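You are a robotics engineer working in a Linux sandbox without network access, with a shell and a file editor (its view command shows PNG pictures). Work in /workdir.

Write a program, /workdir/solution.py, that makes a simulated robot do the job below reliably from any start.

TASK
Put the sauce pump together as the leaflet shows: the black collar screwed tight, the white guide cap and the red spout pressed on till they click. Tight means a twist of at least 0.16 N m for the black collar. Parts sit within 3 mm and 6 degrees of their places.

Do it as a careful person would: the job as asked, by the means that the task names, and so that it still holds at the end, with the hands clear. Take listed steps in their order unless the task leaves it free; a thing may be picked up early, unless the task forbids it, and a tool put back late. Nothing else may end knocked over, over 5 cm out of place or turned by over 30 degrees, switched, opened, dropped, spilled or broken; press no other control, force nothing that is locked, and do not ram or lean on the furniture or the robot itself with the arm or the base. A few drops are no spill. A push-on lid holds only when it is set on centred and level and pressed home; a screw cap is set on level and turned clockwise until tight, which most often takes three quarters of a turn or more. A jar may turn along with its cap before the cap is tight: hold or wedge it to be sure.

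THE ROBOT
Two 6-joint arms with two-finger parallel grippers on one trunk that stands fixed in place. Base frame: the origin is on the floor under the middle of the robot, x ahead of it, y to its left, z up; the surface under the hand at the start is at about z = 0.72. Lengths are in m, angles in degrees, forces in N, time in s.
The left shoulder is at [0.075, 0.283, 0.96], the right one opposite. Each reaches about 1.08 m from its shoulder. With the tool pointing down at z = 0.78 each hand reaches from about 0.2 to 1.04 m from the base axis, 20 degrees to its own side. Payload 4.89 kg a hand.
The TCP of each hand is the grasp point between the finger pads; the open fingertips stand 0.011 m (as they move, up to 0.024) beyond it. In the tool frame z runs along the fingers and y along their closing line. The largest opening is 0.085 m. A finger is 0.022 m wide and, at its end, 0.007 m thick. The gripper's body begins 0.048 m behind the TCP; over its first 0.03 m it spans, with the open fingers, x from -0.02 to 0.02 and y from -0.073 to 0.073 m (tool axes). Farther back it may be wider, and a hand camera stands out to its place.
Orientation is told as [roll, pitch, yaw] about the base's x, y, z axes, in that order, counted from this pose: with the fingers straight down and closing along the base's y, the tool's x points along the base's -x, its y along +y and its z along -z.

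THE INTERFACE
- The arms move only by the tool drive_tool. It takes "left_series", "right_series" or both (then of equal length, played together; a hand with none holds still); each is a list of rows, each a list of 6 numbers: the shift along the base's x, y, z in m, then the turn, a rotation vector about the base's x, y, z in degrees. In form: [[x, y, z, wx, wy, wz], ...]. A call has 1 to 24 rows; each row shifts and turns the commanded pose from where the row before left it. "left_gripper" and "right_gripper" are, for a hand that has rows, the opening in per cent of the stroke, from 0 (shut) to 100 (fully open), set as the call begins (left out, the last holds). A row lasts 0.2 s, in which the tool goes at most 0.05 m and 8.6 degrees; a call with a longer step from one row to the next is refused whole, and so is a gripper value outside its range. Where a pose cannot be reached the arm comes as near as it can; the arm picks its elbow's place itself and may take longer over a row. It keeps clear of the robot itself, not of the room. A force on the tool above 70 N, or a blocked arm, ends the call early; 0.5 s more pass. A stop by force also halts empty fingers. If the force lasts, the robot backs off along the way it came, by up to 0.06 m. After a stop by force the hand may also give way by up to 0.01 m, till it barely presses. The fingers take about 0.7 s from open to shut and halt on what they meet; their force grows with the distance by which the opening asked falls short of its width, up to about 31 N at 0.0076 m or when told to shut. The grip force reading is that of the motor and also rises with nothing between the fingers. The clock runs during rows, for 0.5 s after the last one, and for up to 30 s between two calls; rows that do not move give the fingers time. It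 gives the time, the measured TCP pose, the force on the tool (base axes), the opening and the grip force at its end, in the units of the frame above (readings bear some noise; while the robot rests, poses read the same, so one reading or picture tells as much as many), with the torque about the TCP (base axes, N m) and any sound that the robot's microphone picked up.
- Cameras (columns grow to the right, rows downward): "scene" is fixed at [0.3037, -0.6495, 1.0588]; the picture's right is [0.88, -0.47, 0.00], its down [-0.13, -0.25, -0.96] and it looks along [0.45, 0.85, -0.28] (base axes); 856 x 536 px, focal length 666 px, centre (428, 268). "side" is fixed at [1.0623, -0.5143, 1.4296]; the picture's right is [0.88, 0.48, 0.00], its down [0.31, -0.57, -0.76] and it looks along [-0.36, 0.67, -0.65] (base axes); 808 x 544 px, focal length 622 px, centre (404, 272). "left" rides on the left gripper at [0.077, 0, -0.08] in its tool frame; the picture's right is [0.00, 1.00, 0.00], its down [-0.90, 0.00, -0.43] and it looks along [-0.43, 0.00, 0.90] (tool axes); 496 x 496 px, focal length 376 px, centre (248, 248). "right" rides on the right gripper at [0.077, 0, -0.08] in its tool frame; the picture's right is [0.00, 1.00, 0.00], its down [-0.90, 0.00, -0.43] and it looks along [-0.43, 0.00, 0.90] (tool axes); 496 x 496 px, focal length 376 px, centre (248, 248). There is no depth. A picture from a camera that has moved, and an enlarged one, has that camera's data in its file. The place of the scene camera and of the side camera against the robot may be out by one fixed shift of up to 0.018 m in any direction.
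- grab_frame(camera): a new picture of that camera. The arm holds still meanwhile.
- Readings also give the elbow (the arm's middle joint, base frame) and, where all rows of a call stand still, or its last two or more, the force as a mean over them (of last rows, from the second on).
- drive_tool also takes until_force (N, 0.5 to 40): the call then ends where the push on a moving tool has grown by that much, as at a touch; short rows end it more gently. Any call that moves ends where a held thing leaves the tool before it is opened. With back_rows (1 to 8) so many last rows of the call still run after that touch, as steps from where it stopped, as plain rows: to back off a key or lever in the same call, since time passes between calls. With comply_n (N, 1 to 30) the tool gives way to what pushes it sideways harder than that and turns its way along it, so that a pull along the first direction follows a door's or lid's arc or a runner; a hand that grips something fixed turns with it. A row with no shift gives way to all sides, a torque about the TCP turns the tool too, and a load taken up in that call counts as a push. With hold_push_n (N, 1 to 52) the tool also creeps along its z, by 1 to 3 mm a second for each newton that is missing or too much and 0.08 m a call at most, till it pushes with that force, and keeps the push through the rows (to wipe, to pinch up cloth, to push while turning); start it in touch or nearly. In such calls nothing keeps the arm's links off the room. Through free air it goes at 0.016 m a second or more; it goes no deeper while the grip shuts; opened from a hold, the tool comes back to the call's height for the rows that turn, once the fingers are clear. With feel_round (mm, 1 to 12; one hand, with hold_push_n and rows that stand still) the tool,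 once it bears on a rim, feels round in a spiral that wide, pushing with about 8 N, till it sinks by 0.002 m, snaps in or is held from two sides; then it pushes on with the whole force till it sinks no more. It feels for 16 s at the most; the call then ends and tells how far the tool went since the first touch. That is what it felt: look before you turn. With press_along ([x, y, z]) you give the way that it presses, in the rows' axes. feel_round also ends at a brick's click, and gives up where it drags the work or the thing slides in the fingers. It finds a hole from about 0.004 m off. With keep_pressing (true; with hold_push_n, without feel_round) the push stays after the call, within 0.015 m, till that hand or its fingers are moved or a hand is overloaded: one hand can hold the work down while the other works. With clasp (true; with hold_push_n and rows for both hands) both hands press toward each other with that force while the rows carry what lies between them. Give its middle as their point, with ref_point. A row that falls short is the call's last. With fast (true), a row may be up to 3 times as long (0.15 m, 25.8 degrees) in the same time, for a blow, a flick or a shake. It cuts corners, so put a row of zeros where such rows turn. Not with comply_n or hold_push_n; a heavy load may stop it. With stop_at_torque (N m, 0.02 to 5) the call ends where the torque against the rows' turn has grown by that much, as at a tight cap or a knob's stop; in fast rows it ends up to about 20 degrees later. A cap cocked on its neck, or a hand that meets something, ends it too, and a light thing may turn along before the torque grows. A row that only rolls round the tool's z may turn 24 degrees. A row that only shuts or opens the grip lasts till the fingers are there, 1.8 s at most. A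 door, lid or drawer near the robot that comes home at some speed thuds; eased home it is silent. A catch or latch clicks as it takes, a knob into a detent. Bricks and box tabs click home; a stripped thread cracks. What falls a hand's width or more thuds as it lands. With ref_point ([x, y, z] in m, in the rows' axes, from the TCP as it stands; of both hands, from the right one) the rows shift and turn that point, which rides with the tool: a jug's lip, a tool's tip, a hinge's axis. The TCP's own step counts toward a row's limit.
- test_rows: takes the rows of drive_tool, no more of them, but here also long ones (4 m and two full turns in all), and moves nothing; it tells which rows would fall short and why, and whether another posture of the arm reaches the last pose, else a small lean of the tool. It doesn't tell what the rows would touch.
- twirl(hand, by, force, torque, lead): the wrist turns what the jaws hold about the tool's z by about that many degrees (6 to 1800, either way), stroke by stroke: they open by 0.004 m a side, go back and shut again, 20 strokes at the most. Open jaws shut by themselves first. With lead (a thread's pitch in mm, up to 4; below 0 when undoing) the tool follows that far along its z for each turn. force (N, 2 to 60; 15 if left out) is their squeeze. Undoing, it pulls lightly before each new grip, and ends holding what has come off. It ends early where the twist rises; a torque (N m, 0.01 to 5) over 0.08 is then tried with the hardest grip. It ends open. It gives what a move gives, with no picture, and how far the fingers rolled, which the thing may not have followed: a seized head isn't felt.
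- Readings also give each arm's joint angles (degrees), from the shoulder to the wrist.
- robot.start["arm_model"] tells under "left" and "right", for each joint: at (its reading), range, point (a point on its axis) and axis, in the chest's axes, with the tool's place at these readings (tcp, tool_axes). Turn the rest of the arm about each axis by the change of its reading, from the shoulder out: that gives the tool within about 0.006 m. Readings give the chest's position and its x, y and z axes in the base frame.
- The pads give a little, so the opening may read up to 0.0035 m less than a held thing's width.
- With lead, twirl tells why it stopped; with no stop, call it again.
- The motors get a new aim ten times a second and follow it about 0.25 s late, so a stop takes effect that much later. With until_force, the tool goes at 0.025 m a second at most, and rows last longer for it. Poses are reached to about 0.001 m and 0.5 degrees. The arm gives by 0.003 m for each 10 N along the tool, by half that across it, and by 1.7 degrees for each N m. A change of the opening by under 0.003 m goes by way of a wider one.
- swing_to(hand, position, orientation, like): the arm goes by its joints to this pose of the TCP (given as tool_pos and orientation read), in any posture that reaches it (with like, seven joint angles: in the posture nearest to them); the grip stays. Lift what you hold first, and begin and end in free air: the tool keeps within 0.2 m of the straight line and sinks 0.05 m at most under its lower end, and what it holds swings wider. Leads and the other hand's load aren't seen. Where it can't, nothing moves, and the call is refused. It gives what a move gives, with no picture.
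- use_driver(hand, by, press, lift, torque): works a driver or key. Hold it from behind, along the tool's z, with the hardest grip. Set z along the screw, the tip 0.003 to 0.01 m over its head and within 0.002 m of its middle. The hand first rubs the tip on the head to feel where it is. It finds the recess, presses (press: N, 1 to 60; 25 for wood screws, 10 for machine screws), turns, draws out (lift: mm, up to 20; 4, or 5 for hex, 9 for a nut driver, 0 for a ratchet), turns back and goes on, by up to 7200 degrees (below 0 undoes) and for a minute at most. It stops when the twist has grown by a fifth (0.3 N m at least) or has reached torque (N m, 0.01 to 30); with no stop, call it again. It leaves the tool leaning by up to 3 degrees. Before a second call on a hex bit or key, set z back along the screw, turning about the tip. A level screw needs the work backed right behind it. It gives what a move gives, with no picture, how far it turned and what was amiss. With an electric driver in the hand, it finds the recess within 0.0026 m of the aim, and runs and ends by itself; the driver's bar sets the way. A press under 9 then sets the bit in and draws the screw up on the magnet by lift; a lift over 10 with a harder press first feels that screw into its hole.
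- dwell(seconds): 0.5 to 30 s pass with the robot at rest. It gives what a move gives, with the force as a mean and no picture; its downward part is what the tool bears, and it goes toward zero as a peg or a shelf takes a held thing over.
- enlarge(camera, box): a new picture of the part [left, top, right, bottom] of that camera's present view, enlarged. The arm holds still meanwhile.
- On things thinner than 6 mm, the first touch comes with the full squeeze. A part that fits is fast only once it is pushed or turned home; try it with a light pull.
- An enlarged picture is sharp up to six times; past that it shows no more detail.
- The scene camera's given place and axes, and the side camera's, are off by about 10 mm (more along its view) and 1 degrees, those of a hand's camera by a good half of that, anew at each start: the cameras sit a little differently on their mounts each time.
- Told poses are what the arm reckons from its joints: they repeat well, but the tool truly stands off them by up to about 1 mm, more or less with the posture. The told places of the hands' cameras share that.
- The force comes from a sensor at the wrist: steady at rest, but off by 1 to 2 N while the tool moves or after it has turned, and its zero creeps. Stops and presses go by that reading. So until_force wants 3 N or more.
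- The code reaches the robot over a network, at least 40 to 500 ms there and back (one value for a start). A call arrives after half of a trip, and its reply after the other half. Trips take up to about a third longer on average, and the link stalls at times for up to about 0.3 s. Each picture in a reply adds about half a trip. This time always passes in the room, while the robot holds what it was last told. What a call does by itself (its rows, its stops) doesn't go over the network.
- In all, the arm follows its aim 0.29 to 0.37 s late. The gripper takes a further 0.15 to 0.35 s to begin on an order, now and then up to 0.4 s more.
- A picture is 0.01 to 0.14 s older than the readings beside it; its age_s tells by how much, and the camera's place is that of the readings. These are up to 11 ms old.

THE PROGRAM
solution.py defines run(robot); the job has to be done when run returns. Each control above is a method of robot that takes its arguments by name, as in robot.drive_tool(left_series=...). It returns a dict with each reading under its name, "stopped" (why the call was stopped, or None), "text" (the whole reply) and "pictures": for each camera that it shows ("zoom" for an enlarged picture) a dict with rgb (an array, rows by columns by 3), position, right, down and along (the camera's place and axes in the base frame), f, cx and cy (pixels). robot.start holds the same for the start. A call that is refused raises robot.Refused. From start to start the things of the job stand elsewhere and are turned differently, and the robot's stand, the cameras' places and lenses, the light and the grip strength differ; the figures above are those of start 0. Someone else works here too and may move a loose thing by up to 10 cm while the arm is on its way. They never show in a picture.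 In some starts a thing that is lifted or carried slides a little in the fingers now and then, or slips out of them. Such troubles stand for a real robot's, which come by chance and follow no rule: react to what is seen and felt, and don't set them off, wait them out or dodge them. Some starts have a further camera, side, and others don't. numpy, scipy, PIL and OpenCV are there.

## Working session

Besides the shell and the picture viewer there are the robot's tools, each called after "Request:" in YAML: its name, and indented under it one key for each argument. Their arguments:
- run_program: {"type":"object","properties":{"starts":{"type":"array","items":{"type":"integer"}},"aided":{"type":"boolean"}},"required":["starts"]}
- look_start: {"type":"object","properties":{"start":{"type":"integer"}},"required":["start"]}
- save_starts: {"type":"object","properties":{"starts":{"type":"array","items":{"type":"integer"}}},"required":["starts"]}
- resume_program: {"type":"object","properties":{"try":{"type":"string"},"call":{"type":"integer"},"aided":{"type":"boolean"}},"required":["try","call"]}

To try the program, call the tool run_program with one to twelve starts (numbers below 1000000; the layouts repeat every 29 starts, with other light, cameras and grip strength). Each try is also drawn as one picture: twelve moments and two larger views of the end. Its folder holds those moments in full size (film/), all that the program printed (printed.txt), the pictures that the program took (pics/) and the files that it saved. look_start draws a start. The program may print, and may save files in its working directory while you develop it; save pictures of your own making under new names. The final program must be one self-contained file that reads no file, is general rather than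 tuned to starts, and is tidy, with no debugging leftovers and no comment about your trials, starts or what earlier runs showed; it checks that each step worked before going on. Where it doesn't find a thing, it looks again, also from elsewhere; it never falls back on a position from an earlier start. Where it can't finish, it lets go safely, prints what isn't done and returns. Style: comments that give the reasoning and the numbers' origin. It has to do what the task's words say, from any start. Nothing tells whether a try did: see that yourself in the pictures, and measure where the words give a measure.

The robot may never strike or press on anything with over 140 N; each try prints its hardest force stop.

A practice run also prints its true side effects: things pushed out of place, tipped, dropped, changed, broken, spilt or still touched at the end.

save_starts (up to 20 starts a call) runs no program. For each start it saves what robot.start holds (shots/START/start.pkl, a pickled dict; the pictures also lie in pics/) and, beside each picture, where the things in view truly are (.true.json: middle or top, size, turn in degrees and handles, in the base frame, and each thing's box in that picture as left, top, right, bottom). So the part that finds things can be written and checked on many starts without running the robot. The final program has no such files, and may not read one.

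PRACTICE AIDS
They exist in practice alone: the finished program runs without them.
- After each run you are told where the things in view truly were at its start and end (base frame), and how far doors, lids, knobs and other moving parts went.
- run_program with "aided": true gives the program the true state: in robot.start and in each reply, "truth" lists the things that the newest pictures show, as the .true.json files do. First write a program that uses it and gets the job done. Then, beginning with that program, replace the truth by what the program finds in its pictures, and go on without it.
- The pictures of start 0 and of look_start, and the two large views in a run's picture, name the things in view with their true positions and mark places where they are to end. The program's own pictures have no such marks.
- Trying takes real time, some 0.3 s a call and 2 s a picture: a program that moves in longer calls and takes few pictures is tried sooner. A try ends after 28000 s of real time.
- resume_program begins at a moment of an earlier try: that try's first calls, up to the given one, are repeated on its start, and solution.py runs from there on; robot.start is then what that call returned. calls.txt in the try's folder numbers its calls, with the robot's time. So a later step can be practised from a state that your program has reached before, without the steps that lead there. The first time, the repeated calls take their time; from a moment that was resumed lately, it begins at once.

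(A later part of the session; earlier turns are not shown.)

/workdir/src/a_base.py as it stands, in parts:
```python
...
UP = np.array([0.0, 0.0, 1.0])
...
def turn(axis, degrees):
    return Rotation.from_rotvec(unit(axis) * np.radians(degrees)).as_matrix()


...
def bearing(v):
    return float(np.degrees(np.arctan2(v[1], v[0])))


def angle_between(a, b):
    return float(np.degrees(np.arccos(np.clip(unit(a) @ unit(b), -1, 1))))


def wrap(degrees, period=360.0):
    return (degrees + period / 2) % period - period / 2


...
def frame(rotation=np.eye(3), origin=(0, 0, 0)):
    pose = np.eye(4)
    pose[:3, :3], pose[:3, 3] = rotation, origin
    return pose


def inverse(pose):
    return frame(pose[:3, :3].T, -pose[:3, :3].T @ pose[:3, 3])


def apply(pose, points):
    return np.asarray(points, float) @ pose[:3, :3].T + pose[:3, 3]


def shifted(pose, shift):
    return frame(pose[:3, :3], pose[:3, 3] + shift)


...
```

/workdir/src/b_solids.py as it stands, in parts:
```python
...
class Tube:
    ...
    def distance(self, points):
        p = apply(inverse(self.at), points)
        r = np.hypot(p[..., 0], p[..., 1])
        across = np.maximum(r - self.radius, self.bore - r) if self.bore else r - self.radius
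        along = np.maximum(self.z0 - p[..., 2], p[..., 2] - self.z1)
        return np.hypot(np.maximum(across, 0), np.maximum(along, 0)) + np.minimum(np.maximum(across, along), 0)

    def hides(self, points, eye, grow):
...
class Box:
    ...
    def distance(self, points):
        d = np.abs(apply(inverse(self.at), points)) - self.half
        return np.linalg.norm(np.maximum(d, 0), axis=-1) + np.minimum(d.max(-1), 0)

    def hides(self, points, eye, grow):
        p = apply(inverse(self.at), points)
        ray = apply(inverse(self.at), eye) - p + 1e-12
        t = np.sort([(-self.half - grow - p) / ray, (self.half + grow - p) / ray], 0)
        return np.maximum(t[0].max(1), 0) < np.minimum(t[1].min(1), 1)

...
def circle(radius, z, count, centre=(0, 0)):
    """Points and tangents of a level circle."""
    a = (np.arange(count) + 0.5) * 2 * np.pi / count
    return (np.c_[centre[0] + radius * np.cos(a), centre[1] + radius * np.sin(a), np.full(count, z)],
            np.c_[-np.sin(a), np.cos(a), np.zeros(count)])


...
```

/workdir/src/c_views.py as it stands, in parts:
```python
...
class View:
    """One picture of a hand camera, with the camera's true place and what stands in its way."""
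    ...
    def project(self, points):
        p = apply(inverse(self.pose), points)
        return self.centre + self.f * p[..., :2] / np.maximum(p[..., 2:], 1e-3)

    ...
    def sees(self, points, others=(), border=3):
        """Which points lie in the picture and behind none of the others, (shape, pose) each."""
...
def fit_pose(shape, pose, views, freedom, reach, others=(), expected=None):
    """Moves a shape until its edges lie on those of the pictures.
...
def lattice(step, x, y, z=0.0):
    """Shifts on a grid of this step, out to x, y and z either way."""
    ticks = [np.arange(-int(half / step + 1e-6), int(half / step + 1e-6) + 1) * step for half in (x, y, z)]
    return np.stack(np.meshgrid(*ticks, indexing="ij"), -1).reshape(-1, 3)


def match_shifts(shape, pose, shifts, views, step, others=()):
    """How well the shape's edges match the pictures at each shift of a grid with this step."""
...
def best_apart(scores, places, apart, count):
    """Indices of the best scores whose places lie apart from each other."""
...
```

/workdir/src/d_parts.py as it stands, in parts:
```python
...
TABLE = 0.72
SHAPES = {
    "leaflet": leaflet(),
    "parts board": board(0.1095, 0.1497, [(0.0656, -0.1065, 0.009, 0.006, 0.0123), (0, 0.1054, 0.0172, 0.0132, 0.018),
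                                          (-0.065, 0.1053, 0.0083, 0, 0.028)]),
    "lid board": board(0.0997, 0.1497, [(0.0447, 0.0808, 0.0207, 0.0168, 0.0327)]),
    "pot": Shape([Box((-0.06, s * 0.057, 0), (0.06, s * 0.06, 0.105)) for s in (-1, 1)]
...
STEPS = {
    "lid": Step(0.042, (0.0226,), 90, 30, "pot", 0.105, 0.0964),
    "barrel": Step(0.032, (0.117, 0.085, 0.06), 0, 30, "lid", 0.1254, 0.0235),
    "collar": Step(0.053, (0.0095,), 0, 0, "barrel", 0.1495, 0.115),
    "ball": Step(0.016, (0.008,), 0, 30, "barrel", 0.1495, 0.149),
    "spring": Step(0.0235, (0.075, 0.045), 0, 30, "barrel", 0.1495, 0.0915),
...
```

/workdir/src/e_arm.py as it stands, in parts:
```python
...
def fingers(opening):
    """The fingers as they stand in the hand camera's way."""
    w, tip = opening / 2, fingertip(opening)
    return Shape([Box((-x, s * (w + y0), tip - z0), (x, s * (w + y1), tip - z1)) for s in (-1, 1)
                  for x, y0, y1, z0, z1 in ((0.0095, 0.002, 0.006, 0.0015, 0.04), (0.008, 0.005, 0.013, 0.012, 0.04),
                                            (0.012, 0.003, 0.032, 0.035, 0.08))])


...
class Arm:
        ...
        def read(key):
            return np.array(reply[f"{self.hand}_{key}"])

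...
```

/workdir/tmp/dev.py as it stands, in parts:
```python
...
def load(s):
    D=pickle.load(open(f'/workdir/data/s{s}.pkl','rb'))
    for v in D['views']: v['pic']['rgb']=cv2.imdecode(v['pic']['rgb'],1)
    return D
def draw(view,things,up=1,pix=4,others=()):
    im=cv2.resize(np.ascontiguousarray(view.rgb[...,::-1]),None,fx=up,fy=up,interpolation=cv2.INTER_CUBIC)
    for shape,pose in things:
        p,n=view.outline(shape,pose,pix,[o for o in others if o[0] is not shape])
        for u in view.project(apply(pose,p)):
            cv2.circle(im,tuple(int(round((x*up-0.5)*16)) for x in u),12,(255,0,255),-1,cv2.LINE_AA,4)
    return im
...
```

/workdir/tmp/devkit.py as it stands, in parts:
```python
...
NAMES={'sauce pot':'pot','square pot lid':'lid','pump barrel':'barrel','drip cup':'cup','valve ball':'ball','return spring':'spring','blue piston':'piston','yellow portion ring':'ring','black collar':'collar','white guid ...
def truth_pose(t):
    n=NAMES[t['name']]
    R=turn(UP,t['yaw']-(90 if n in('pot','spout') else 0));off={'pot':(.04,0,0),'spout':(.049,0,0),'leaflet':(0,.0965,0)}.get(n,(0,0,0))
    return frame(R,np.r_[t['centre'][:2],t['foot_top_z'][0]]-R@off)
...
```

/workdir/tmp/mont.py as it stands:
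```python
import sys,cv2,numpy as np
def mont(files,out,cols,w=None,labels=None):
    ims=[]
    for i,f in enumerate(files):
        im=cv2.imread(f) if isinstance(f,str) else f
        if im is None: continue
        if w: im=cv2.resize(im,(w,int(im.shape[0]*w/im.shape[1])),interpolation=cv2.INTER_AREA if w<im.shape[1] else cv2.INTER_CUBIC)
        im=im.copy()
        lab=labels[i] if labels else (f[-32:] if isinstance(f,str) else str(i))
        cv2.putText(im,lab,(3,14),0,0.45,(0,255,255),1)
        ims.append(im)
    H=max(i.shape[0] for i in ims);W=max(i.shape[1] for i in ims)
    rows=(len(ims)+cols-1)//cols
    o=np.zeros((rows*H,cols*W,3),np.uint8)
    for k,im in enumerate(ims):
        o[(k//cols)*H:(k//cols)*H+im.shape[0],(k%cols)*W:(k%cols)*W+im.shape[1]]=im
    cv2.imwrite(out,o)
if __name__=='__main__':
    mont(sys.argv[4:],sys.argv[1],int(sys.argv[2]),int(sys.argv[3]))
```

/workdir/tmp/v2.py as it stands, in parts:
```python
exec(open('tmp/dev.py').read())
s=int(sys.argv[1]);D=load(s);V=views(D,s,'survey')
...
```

View /workdir/tmp/m1.png

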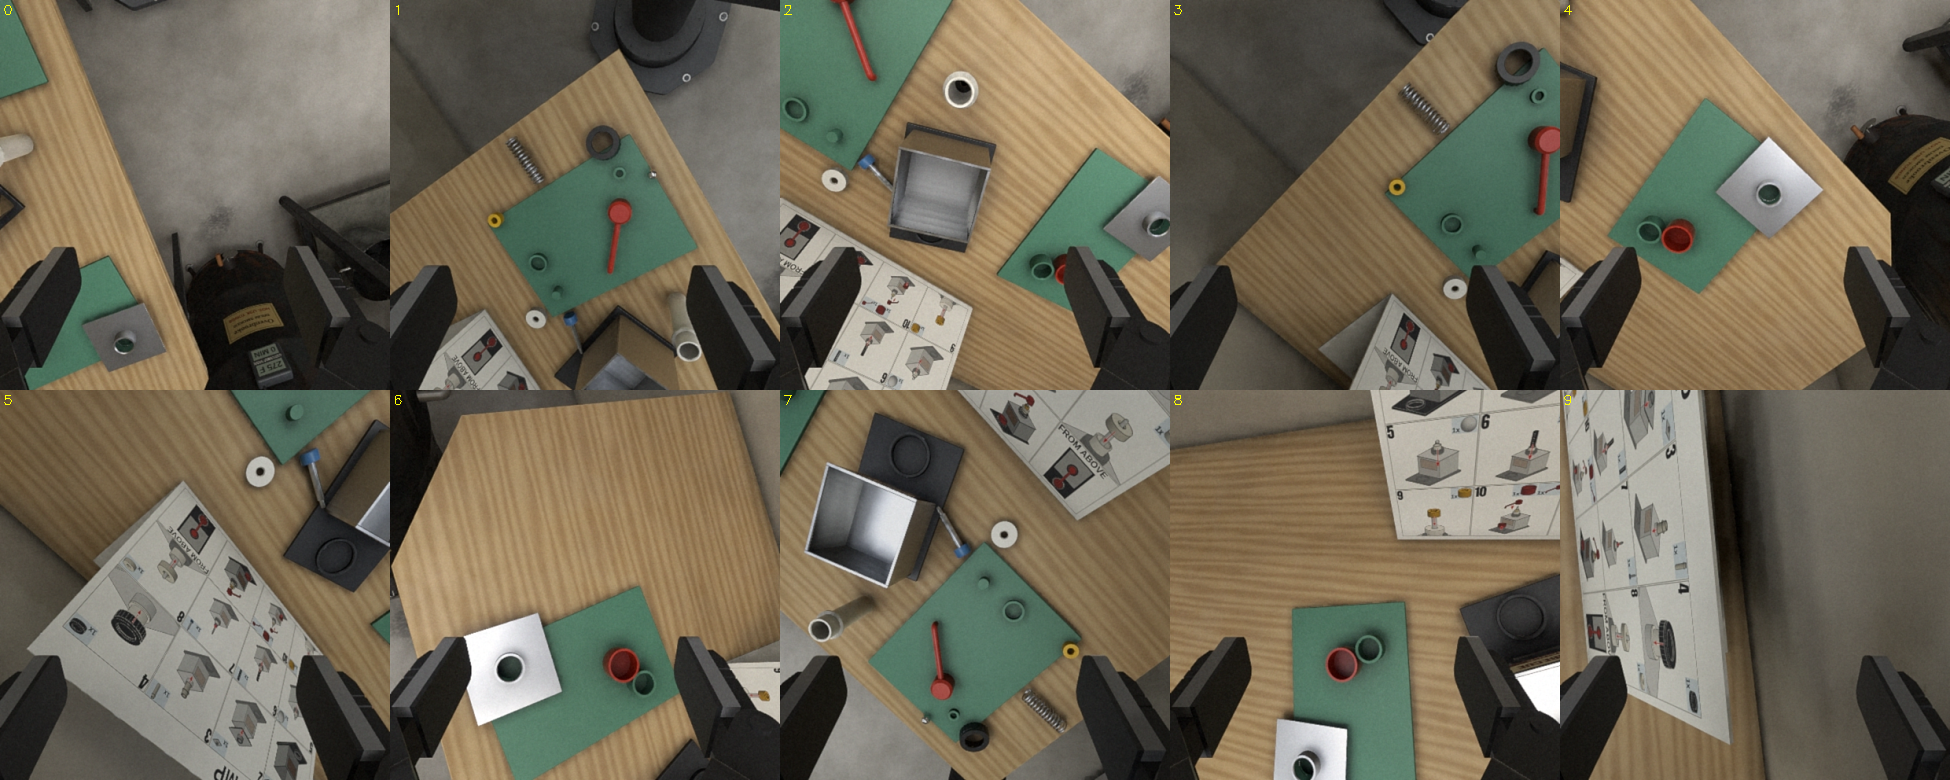

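View /workdir/start0/pics/000_scene.png

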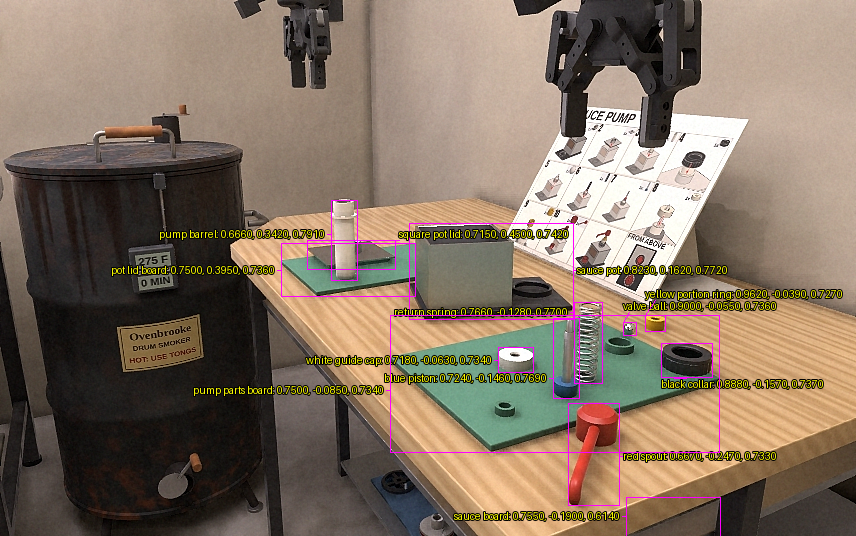

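```bash
cd /workdir && cat > src/g_scene.py <<'E'


# ---------------------------------------------------------------- finding things

CELL = 0.004
CELLS = np.stack(np.meshgrid(np.arange(0.2, 1.3, CELL), np.arange(-0.55, 0.8, CELL), indexing="ij"), -1)

# The colours of each thing's solids, in the order of the search: large and gaudy things come first,
# and what has been found is left out of the pictures in which the rest is sought.
COLOURS = {
    "leaflet": {0: "grey"}, "parts board": {0: "green"}, "lid board": {0: "green"},
    "pot": {0: "grey", 1: "grey", 2: "grey", 3: "grey", 4: "grey"}, "lid": {0: "grey"},
    "spout": {0: "red", 2: "red"}, "cup": {0: "red"}, "ring": {1: "yellow"}, "piston": {0: "blue", 1: "grey"},
    "barrel": {0: "pale"}, "collar": {1: "dark"}, "cap": {1: "pale"}, "spring": {0: "grey"}, "ball": {0: "grey"},
}
LYING = {"barrel": 0.018, "spring": 0.0117, "piston": 0.0125}       # how high their axes are when they lie


def paint(chart, points, value):
    """Fills the outline of these points, as seen from above, on a chart of the table."""
    cells = np.round((points[:, :2] - CELLS[0, 0]) / CELL).astype(np.int32)
    cv2.fillConvexPoly(chart, cv2.convexHull(np.ascontiguousarray(cells[:, ::-1])), value)


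def height_map(things):
    """A chart of how high the things reach over the table."""
    tops = np.zeros(CELLS.shape[:2], np.float32)
    solids = [apply(pose, solid.corners()) for shape, pose in things for solid in shape.solids]
    for corners in sorted(solids, key=lambda corners: corners[:, 2].max()):
        paint(tops, corners, float(corners[:, 2].max() - TABLE))
    return tops


def colour_maps(views):
    """For the views of one camera: how much each pixel has of each colour, from 0 to 1."""
    def ramp(x, none, full):
        return np.clip((x - none) / (full - none), 0, 1).astype(np.float32)

    logs = np.log(np.array([cv2.GaussianBlur(view.rgb, (0, 0), 0.8) for view in views], np.float32) + 8)
    logs[..., ::2] -= logs[..., 1:2]
    # The green of the boards takes out the camera's cast and gain. The limits lie midway between
    # the log ratios of red and of blue to green that the things have under neutral light.
    board_green = np.array([-0.35, 0, -0.16], np.float32)
    greens = logs[(logs[..., 0] < -0.2) & (logs[..., 2] < 0)]
    logs -= np.median(greens, 0) - board_green if len(greens) > 1000 else [0, np.median(logs[..., 1]), 0]
    maps = []
    for red, light, blue in np.moveaxis(logs, -1, 1):
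        grey = ramp(np.hypot(red - 0.01, blue + 0.02), 0.2, 0.1)
        maps.append(dict(grey=grey, dark=grey * ramp(light, -0.15, -0.45), pale=grey * ramp(light, -0.45, -0.15),
                         red=ramp(red, 0.35, 0.55), yellow=ramp(-blue, 0.45, 0.6) * ramp(red, 0.5, 0.4),
                         blue=ramp(blue - red, 0.35, 0.5), green=ramp(np.hypot(red + 0.35, blue + 0.16), 0.22, 0.12),
                         wood=ramp(np.hypot(red - 0.16, blue + 0.3), 0.17, 0.1)))
    return maps


def postures(name):
    """The ways in which a thing can rest on a level, each with the turns that make it look different."""
    step = 5 if name not in STEPS else 10
    period = STEPS[name].period if name in STEPS else 360
    found = [(np.eye(4), np.arange(0, period or step, step))]
    if name in LYING:
        found.append((frame(turn([0, 1, 0], 90), (-SHAPES[name].middle[2], 0, LYING[name])), np.arange(0, 360, step)))
    return found


def template(name, pose):
    """Points in a thing, which should show its colours, and beside it, which should not: (colour, weight, points)."""
    shape, random, found = SHAPES[name], np.random.default_rng(0), []
    for k, colour in COLOURS[name].items():
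        corners = shape.solids[k].corners()
        cloud = random.uniform(corners.min(0), corners.max(0), (20000, 3))
        inside = apply(pose, cloud[shape.solids[k].distance(cloud) < 0.001])
        beside = inside + random.uniform(-1, 1, inside.shape) * [1, 1, 0] * (0.012 + shape.extent / 10)
        beside = beside[~shape.hides(apply(inverse(pose), beside - UP), apply(inverse(pose), 99 * UP), 0.003)]
        count = 100 // len(COLOURS[name])
        found += [(colour, sign / len(COLOURS[name]), points[:count]) for sign, points in ((1, inside), (-1, beside))]
    return found


class Search:
    """Finds things in views from above: their colours suggest places, their edges decide between them."""

    LAYER = 0.006

    def __init__(self, cameras):
        self.views = [view for views in cameras for view in views]
        self.colours = [maps for views in cameras if views for maps in colour_maps(views)]
        self.free = [np.ones(view.rgb.shape[:2], np.float32) for view in self.views]
        self.known, self.charts = [], {}
        for view, free in zip(self.views, self.free):
            for shape, pose in view.blockers:
                self.cover(view, free, shape, pose, 14)
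        # The table is the outline of the largest stretch of wood and boards.
        top = ndimage.binary_opening(self.chart("wood", 0) + self.chart("green", 0) > 0.45, iterations=2)
        labels = ndimage.label(ndimage.binary_dilation(top, iterations=4))[0] * top
        self.table = np.zeros(top.shape, np.uint8)
        if top.any():
            paint(self.table, CELLS[labels == np.argmax(np.bincount(labels[top]))], 1)

    @staticmethod
    def cover(view, free, shape, pose, border):
        for solid in shape.solids:
            uv = np.clip(view.project(apply(pose, solid.corners())), -1e4, 1e4)
            hull = cv2.convexHull(uv.astype(np.int32))
            cv2.fillConvexPoly(free, hull, 0)
            cv2.polylines(free, [hull], True, 0, border)

    def know(self, name, pose):
        self.known.append((SHAPES[name], pose))
        if "board" not in name:
            self.charts = {}
            for view, free in zip(self.views, self.free):
                self.cover(view, free, SHAPES[name], pose, 4)

    def chart(self, colour, layer):
        """For each cell at this height over the table, the share of the views that see this colour there."""
        if (colour, layer) not in self.charts:
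            plane = np.array([[0, CELL, CELLS[0, 0, 0]], [CELL, 0, CELLS[0, 0, 1]], [0, 0, TABLE + layer * self.LAYER], [0, 0, 1]])
            total = 0
            for view, colours, free in zip(self.views, self.colours, self.free):
                lens = np.array([[view.f, 0, view.centre[0] - 0.5], [0, view.f, view.centre[1] - 0.5], [0, 0, 1]])
                total = total + cv2.warpPerspective(cv2.merge([colours[colour] * free, free]), lens @ inverse(view.pose)[:3] @ plane,
                                                    CELLS.shape[1::-1], flags=cv2.INTER_LINEAR | cv2.WARP_INVERSE_MAP)
            self.charts[colour, layer] = total[..., 0] / (total[..., 1] + 0.3)
        return self.charts[colour, layer]

    def votes(self, patches, pose):
        """For each cell, how well the colours suit a template that is shifted there from this pose."""
        score = np.zeros(CELLS.shape[:2], np.float32)
        for colour, weight, points in patches:
            total = np.zeros_like(score)
            for i, j, layer in np.round(apply(pose, points) / [CELL, CELL, self.LAYER]).astype(int):
                chart = self.chart(colour, layer)[max(i, 0):i if i < 0 else None, max(j, 0):j if j < 0 else None]
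                total[max(-i, 0):max(-i, 0) + chart.shape[0], max(-j, 0):max(-j, 0) + chart.shape[1]] += chart
            score += total * (weight / max(len(points), 1))
        return score

    def suggest(self, name, count):
        """The poses that the colours speak for most, and how much."""
        shape, found = SHAPES[name], []
        for posture, turns in postures(name):
            patches = template(name, posture)
            for level in (0, 0.008) if name in STEPS else (0,):
                for angle in turns:
                    turned = frame(turn(UP, angle), level * UP)
                    score = self.votes(patches, turned) * self.table
                    for _ in range(count if len(turns) == 1 else 2):
                        i, j = np.unravel_index(np.argmax(score), score.shape)
                        found.append((float(score[i, j]), shifted(turned @ posture, np.r_[CELLS[i, j], TABLE])))
                        cv2.circle(score, (int(j), int(i)), int(shape.extent / CELL), 0, -1)
        marks = shape.middle + np.array([UP, [name not in STEPS or STEPS[name].period == 360, 0, 0]]) * shape.extent / 2
        places = np.array([apply(pose, marks).ravel() for _, pose in found])
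        return [found[k] for k in best_apart([score for score, _ in found], places, shape.extent / 2, count)]

    def refine(self, name, pose):
        shape = SHAPES[name]
        views = [view for view in self.views if view.sees(apply(pose, shape.corners)).any()]
        shifts = lattice(0.002, 0.008, 0.008, 0.004 * (name in STEPS))
        start = shifted(pose, shifts[np.argmax(match_shifts(shape, pose, shifts, views, 0.002, self.known))])
        if name not in STEPS:
            return fit_pose(shape, start, views, [0.02, 0.02, 0.0005, 0.1, 0.1, 5], shape.extent / 20, self.known, pose)
        return fit_pose(shape, start, views, [0.01, 0.01, 0.006, 8, 8, 5], 0.002 + shape.extent / 25, self.known, pose)

    def find(self, name):
        fits = [(colour, *self.refine(name, pose)) for colour, pose in self.suggest(name, 4)]
        return sorted(fits, key=lambda fit: -fit[0] - fit[2])


def refit(name, pose, views, freedom, span, others):
    shape = SHAPES[name]
    shifts = lattice(span / 6, span, span)
    start = shifted(pose, shifts[np.argmax(match_shifts(shape, pose, shifts, views, span / 6, others))])
    return fit_pose(shape, start, views, freedom, 0.0012, others, pose)
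E
cat > tmp/r1.py <<'E'
exec(open('tmp/dev.py').read())
cv2.setNumThreads(1)
def centre(n,p): return apply(p,{'pot':(.04,0,.0525),'spout':(.049,0,.0135),'leaflet':(0,.0965,.133)}.get(n,SHAPES[n].middle))
NV=int(os.environ.get('NV',10))
for s in map(int,sys.argv[1:]):
    D=load(s);V=[View(v['pic'],MOUNTS[s,v['hand']],[(fingers(.085),np.eye(4))]) for v in D['views'] if v['kind']=='survey'][:NV]
    T={NAMES[n]:t for n,t in D['truth'].items() if n in NAMES}
    t0=time.time();S=Search([V[0::2],V[1::2]]);P={};line=[]
    for n in COLOURS:
        t=time.time();fits=S.find(n);c,p,sh=fits[0];P[n]=p;S.know(n,p)
        e=(centre(n,p)-T[n]['centre'])*1e3 if n in T else np.zeros(3)*np.nan
        tilt=angle_between(p[:3,2],UP)
        other=[f for f in fits[1:] if np.linalg.norm(centre(n,f[1])-centre(n,p))>.015]
        dy=wrap(bearing(p[:3,0])-bearing(truth_pose(T[n])[:3,0]),90 if n=='lid' else 360) if n in T and (n not in STEPS or STEPS[n].period) else 0
        bad=np.linalg.norm(e)>(8 if n not in STEPS else 4) or (n in T and abs(tilt-T[n]['tilt'])>6) or abs(dy)>3
        print('%2d %-11s col %.2f share %.2f next %s err'%(s,n,c,sh,'%.2f+%.2f'%(other[0][0],other[0][2]) if other else '   -     '),e.round(1),'tilt %.0f/%s dyaw %.1f %.1fs'%(tilt,T.get(n,{}).get('tilt'),dy,time.time()-t),'BAD' if bad else '')
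    print(s,'total %.1f'%(time.time()-t0))
    pickle.dump(P,open(f'data/p{s}.pkl','wb'))
    if os.environ.get('SHOW'):
        th=[(SHAPES[n],p) for n,p in P.items()]
        mont([draw(v,th,1,4,th) for v in V]+[cv2.cvtColor(S.table*255,cv2.COLOR_GRAY2BGR)],'tmp/m1.png',4,490)
E
export OMP_NUM_THREADS=1 OPENBLAS_NUM_THREADS=1; python3 tmp/r1.py 0 > tmp/o0.txt & SHOW=1 python3 tmp/r1.py 14; wait; cat tmp/o0.txt
```

```text
14 leaflet     col 0.69 share 0.82 next 0.57+0.18 err [ 0.7 -0.7  0.1] tilt 0/0 dyaw 0.1 4.3s 
14 parts board col 0.85 share 0.83 next 0.77+0.41 err [ 0.  -0.7 -0.1] tilt 0/0 dyaw -0.0 2.7s 
14 lid board   col 0.83 share 0.74 next 0.71+0.57 err [ 0.1 -0.9  0.2] tilt 0/0 dyaw -0.4 2.1s 
14 pot         col 0.45 share 0.34 next 0.47+0.22 err [ 4.6 -3.4  0.6] tilt 0/0 dyaw -179.8 5.4s BAD
14 lid         col 0.85 share 0.78 next 0.31+0.19 err [ 0.6 -1.1  0.5] tilt 1/0 dyaw 0.1 1.4s 
14 spout       col 0.68 share 0.64 next 0.37+0.56 err [-0.1 -2.7 -4.3] tilt 4/0 dyaw -2.9 3.4s BAD
14 cup         col 0.59 share 0.82 next 0.12+0.30 err [ 1.6 -2.5 -0. ] tilt 1/0 dyaw 0.0 1.8s 
14 ring        col 0.70 share 0.86 next    -      err [ 0.4 -0.9 -0.1] tilt 0/0 dyaw 0.0 1.4s 
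14 piston      col 0.64 share 0.70 next 0.37+0.38 err [ 0.1 -1.8 -0.2] tilt 89/89 dyaw 0.0 4.0s 
14 barrel      col 0.37 share 0.72 next 0.38+0.27 err [ 0.5 -1.3  0.7] tilt 1/0 dyaw 0.0 4.7s 
14 collar      col 0.53 share 0.68 next 0.16+0.26 err [ 0.5 -2.  -1. ] tilt 4/14 dyaw 0.0 1.3s BAD
14 cap         col 0.76 share 0.78 next 0.20+0.49 err [ 1.2 -1.   0.3] tilt 1/0 dyaw 0.0 1.9s 
14 spring      col 0.47 share 0.55 next 0.34+0.33 err [ 8.1  6.9 -1.2] tilt 89/90 dyaw 0.0 3.8s BAD
14 ball        col 0.50 share 0.71 next 0.43+0.55 err [   8.8 -238.4   -7.7] tilt 1/0 dyaw 0.0 1.1s BAD
14 total 40.9
 0 leaflet     col 0.69 share 0.31 next 0.55+0.19 err [-19.2   3.9  -0. ] tilt 0/0 dyaw 4.4 4.9s BAD
 0 parts board col 0.85 share 0.87 next 0.58+0.61 err [-0.3 -0.1 -0.1] tilt 0/0 dyaw -0.0 2.4s 
 0 lid board   col 0.67 share 0.86 next 0.72+0.22 err [-0.9 -0.2  0.1] tilt 0/0 dyaw -0.0 2.2s 
 0 pot         col 0.41 share 0.80 next 0.47+0.16 err [-0.2 -0.4  0.3] tilt 0/0 dyaw 0.1 5.0s 
 0 lid         col 0.79 share 0.88 next 0.32+0.21 err [-0.1 -0.1 -0.2] tilt 0/0 dyaw 0.2 1.3s 
 0 spout       col 0.78 share 0.90 next 0.38+0.63 err [ 0.6 -0.6  1.2] tilt 0/0 dyaw -0.0 3.2s 
 0 cup         col 0.68 share 0.67 next 0.12+0.31 err [-0.1 -0.4 -0. ] tilt 0/0 dyaw 0.0 1.9s 
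 0 ring        col 0.64 share 0.90 next    -      err [-0.4 -0.2  0.3] tilt 0/0 dyaw 0.0 1.9s 
 0 piston      col 0.47 share 0.79 next 0.40+0.36 err [ 0.5  0.1 -0.1] tilt 0/0 dyaw 0.0 4.9s 
 0 barrel      col 0.51 share 0.85 next 0.41+0.28 err [-0.  -0.1 -0.3] tilt 0/0 dyaw 0.0 4.7s 
 0 collar      col 0.62 share 0.85 next 0.16+0.26 err [-0.3  0.2  0.3] tilt 1/0 dyaw 0.0 1.8s 
 0 cap         col 0.72 share 0.80 next 0.20+0.43 err [ 0.3 -0.   0.5] tilt 0/0 dyaw 0.0 2.1s 
 0 spring      col 0.42 share 0.73 next 0.26+0.28 err [0.1 0.  1. ] tilt 0/0 dyaw 0.0 3.7s 
 0 ball        col 0.41 share 0.43 next 0.23+0.42 err [ 2.7  2.  -2.9] tilt 0/0 dyaw 0.0 1.2s BAD
0 total 42.7
```

```bash
cd /workdir && export OMP_NUM_THREADS=1 OPENBLAS_NUM_THREADS=1; python3 -m cProfile -s tottime tmp/r1.py 0 2>&1 | grep -A22 "function calls" | cut -c1-150
```

```text
         8137933 function calls (8121783 primitive calls) in 44.169 seconds

   Ordered by: internal time

   ncalls  tottime  percall  cumtime  percall filename:lineno(function)
      610   10.383    0.017   17.530    0.029 g_scene.py:127(votes)
     1580    5.121    0.003    5.121    0.003 {warpPerspective}
   342113    3.050    0.000    3.050    0.000 {method 'reduce' of 'numpy.ufunc' objects}
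   256598    2.141    0.000    2.232    0.000 a_base.py:57(apply)
    34500    1.774    0.000    6.972    0.000 b_solids.py:20(hides)
   205855    1.474    0.000    2.993    0.000 a_base.py:53(inverse)
    78754    1.472    0.000    1.472    0.000 {method 'sort' of 'numpy.ndarray' objects}
    44254    1.370    0.000    5.652    0.000 b_solids.py:45(hides)
   119194    0.974    0.000    6.739    0.000 g_scene.py:115(chart)
   138000    0.935    0.000    2.208    0.000 b_solids.py:26(<genexpr>)
   146038    0.896    0.000    1.831    0.000 _linalg.py:2623(norm)
   224344    0.778    0.000    1.087    0.000 _twodim_base_impl.py:176(eye)
     2219    0.729    0.000    1.987    0.001 c_views.py:84(find_edges)
    22110    0.649    0.000    0.893    0.000 _index_tricks_impl.py:344(__getitem__)
   221638    0.594    0.000    1.657    0.000 a_base.py:47(frame)
    24698    0.548    0.000    1.282    0.000 c_views.py:34(project)
     1580    0.478    0.000    0.478    0.000 {merge}
        2    0.433    0.217    0.706    0.353 g_scene.py:34(colour_maps)
```

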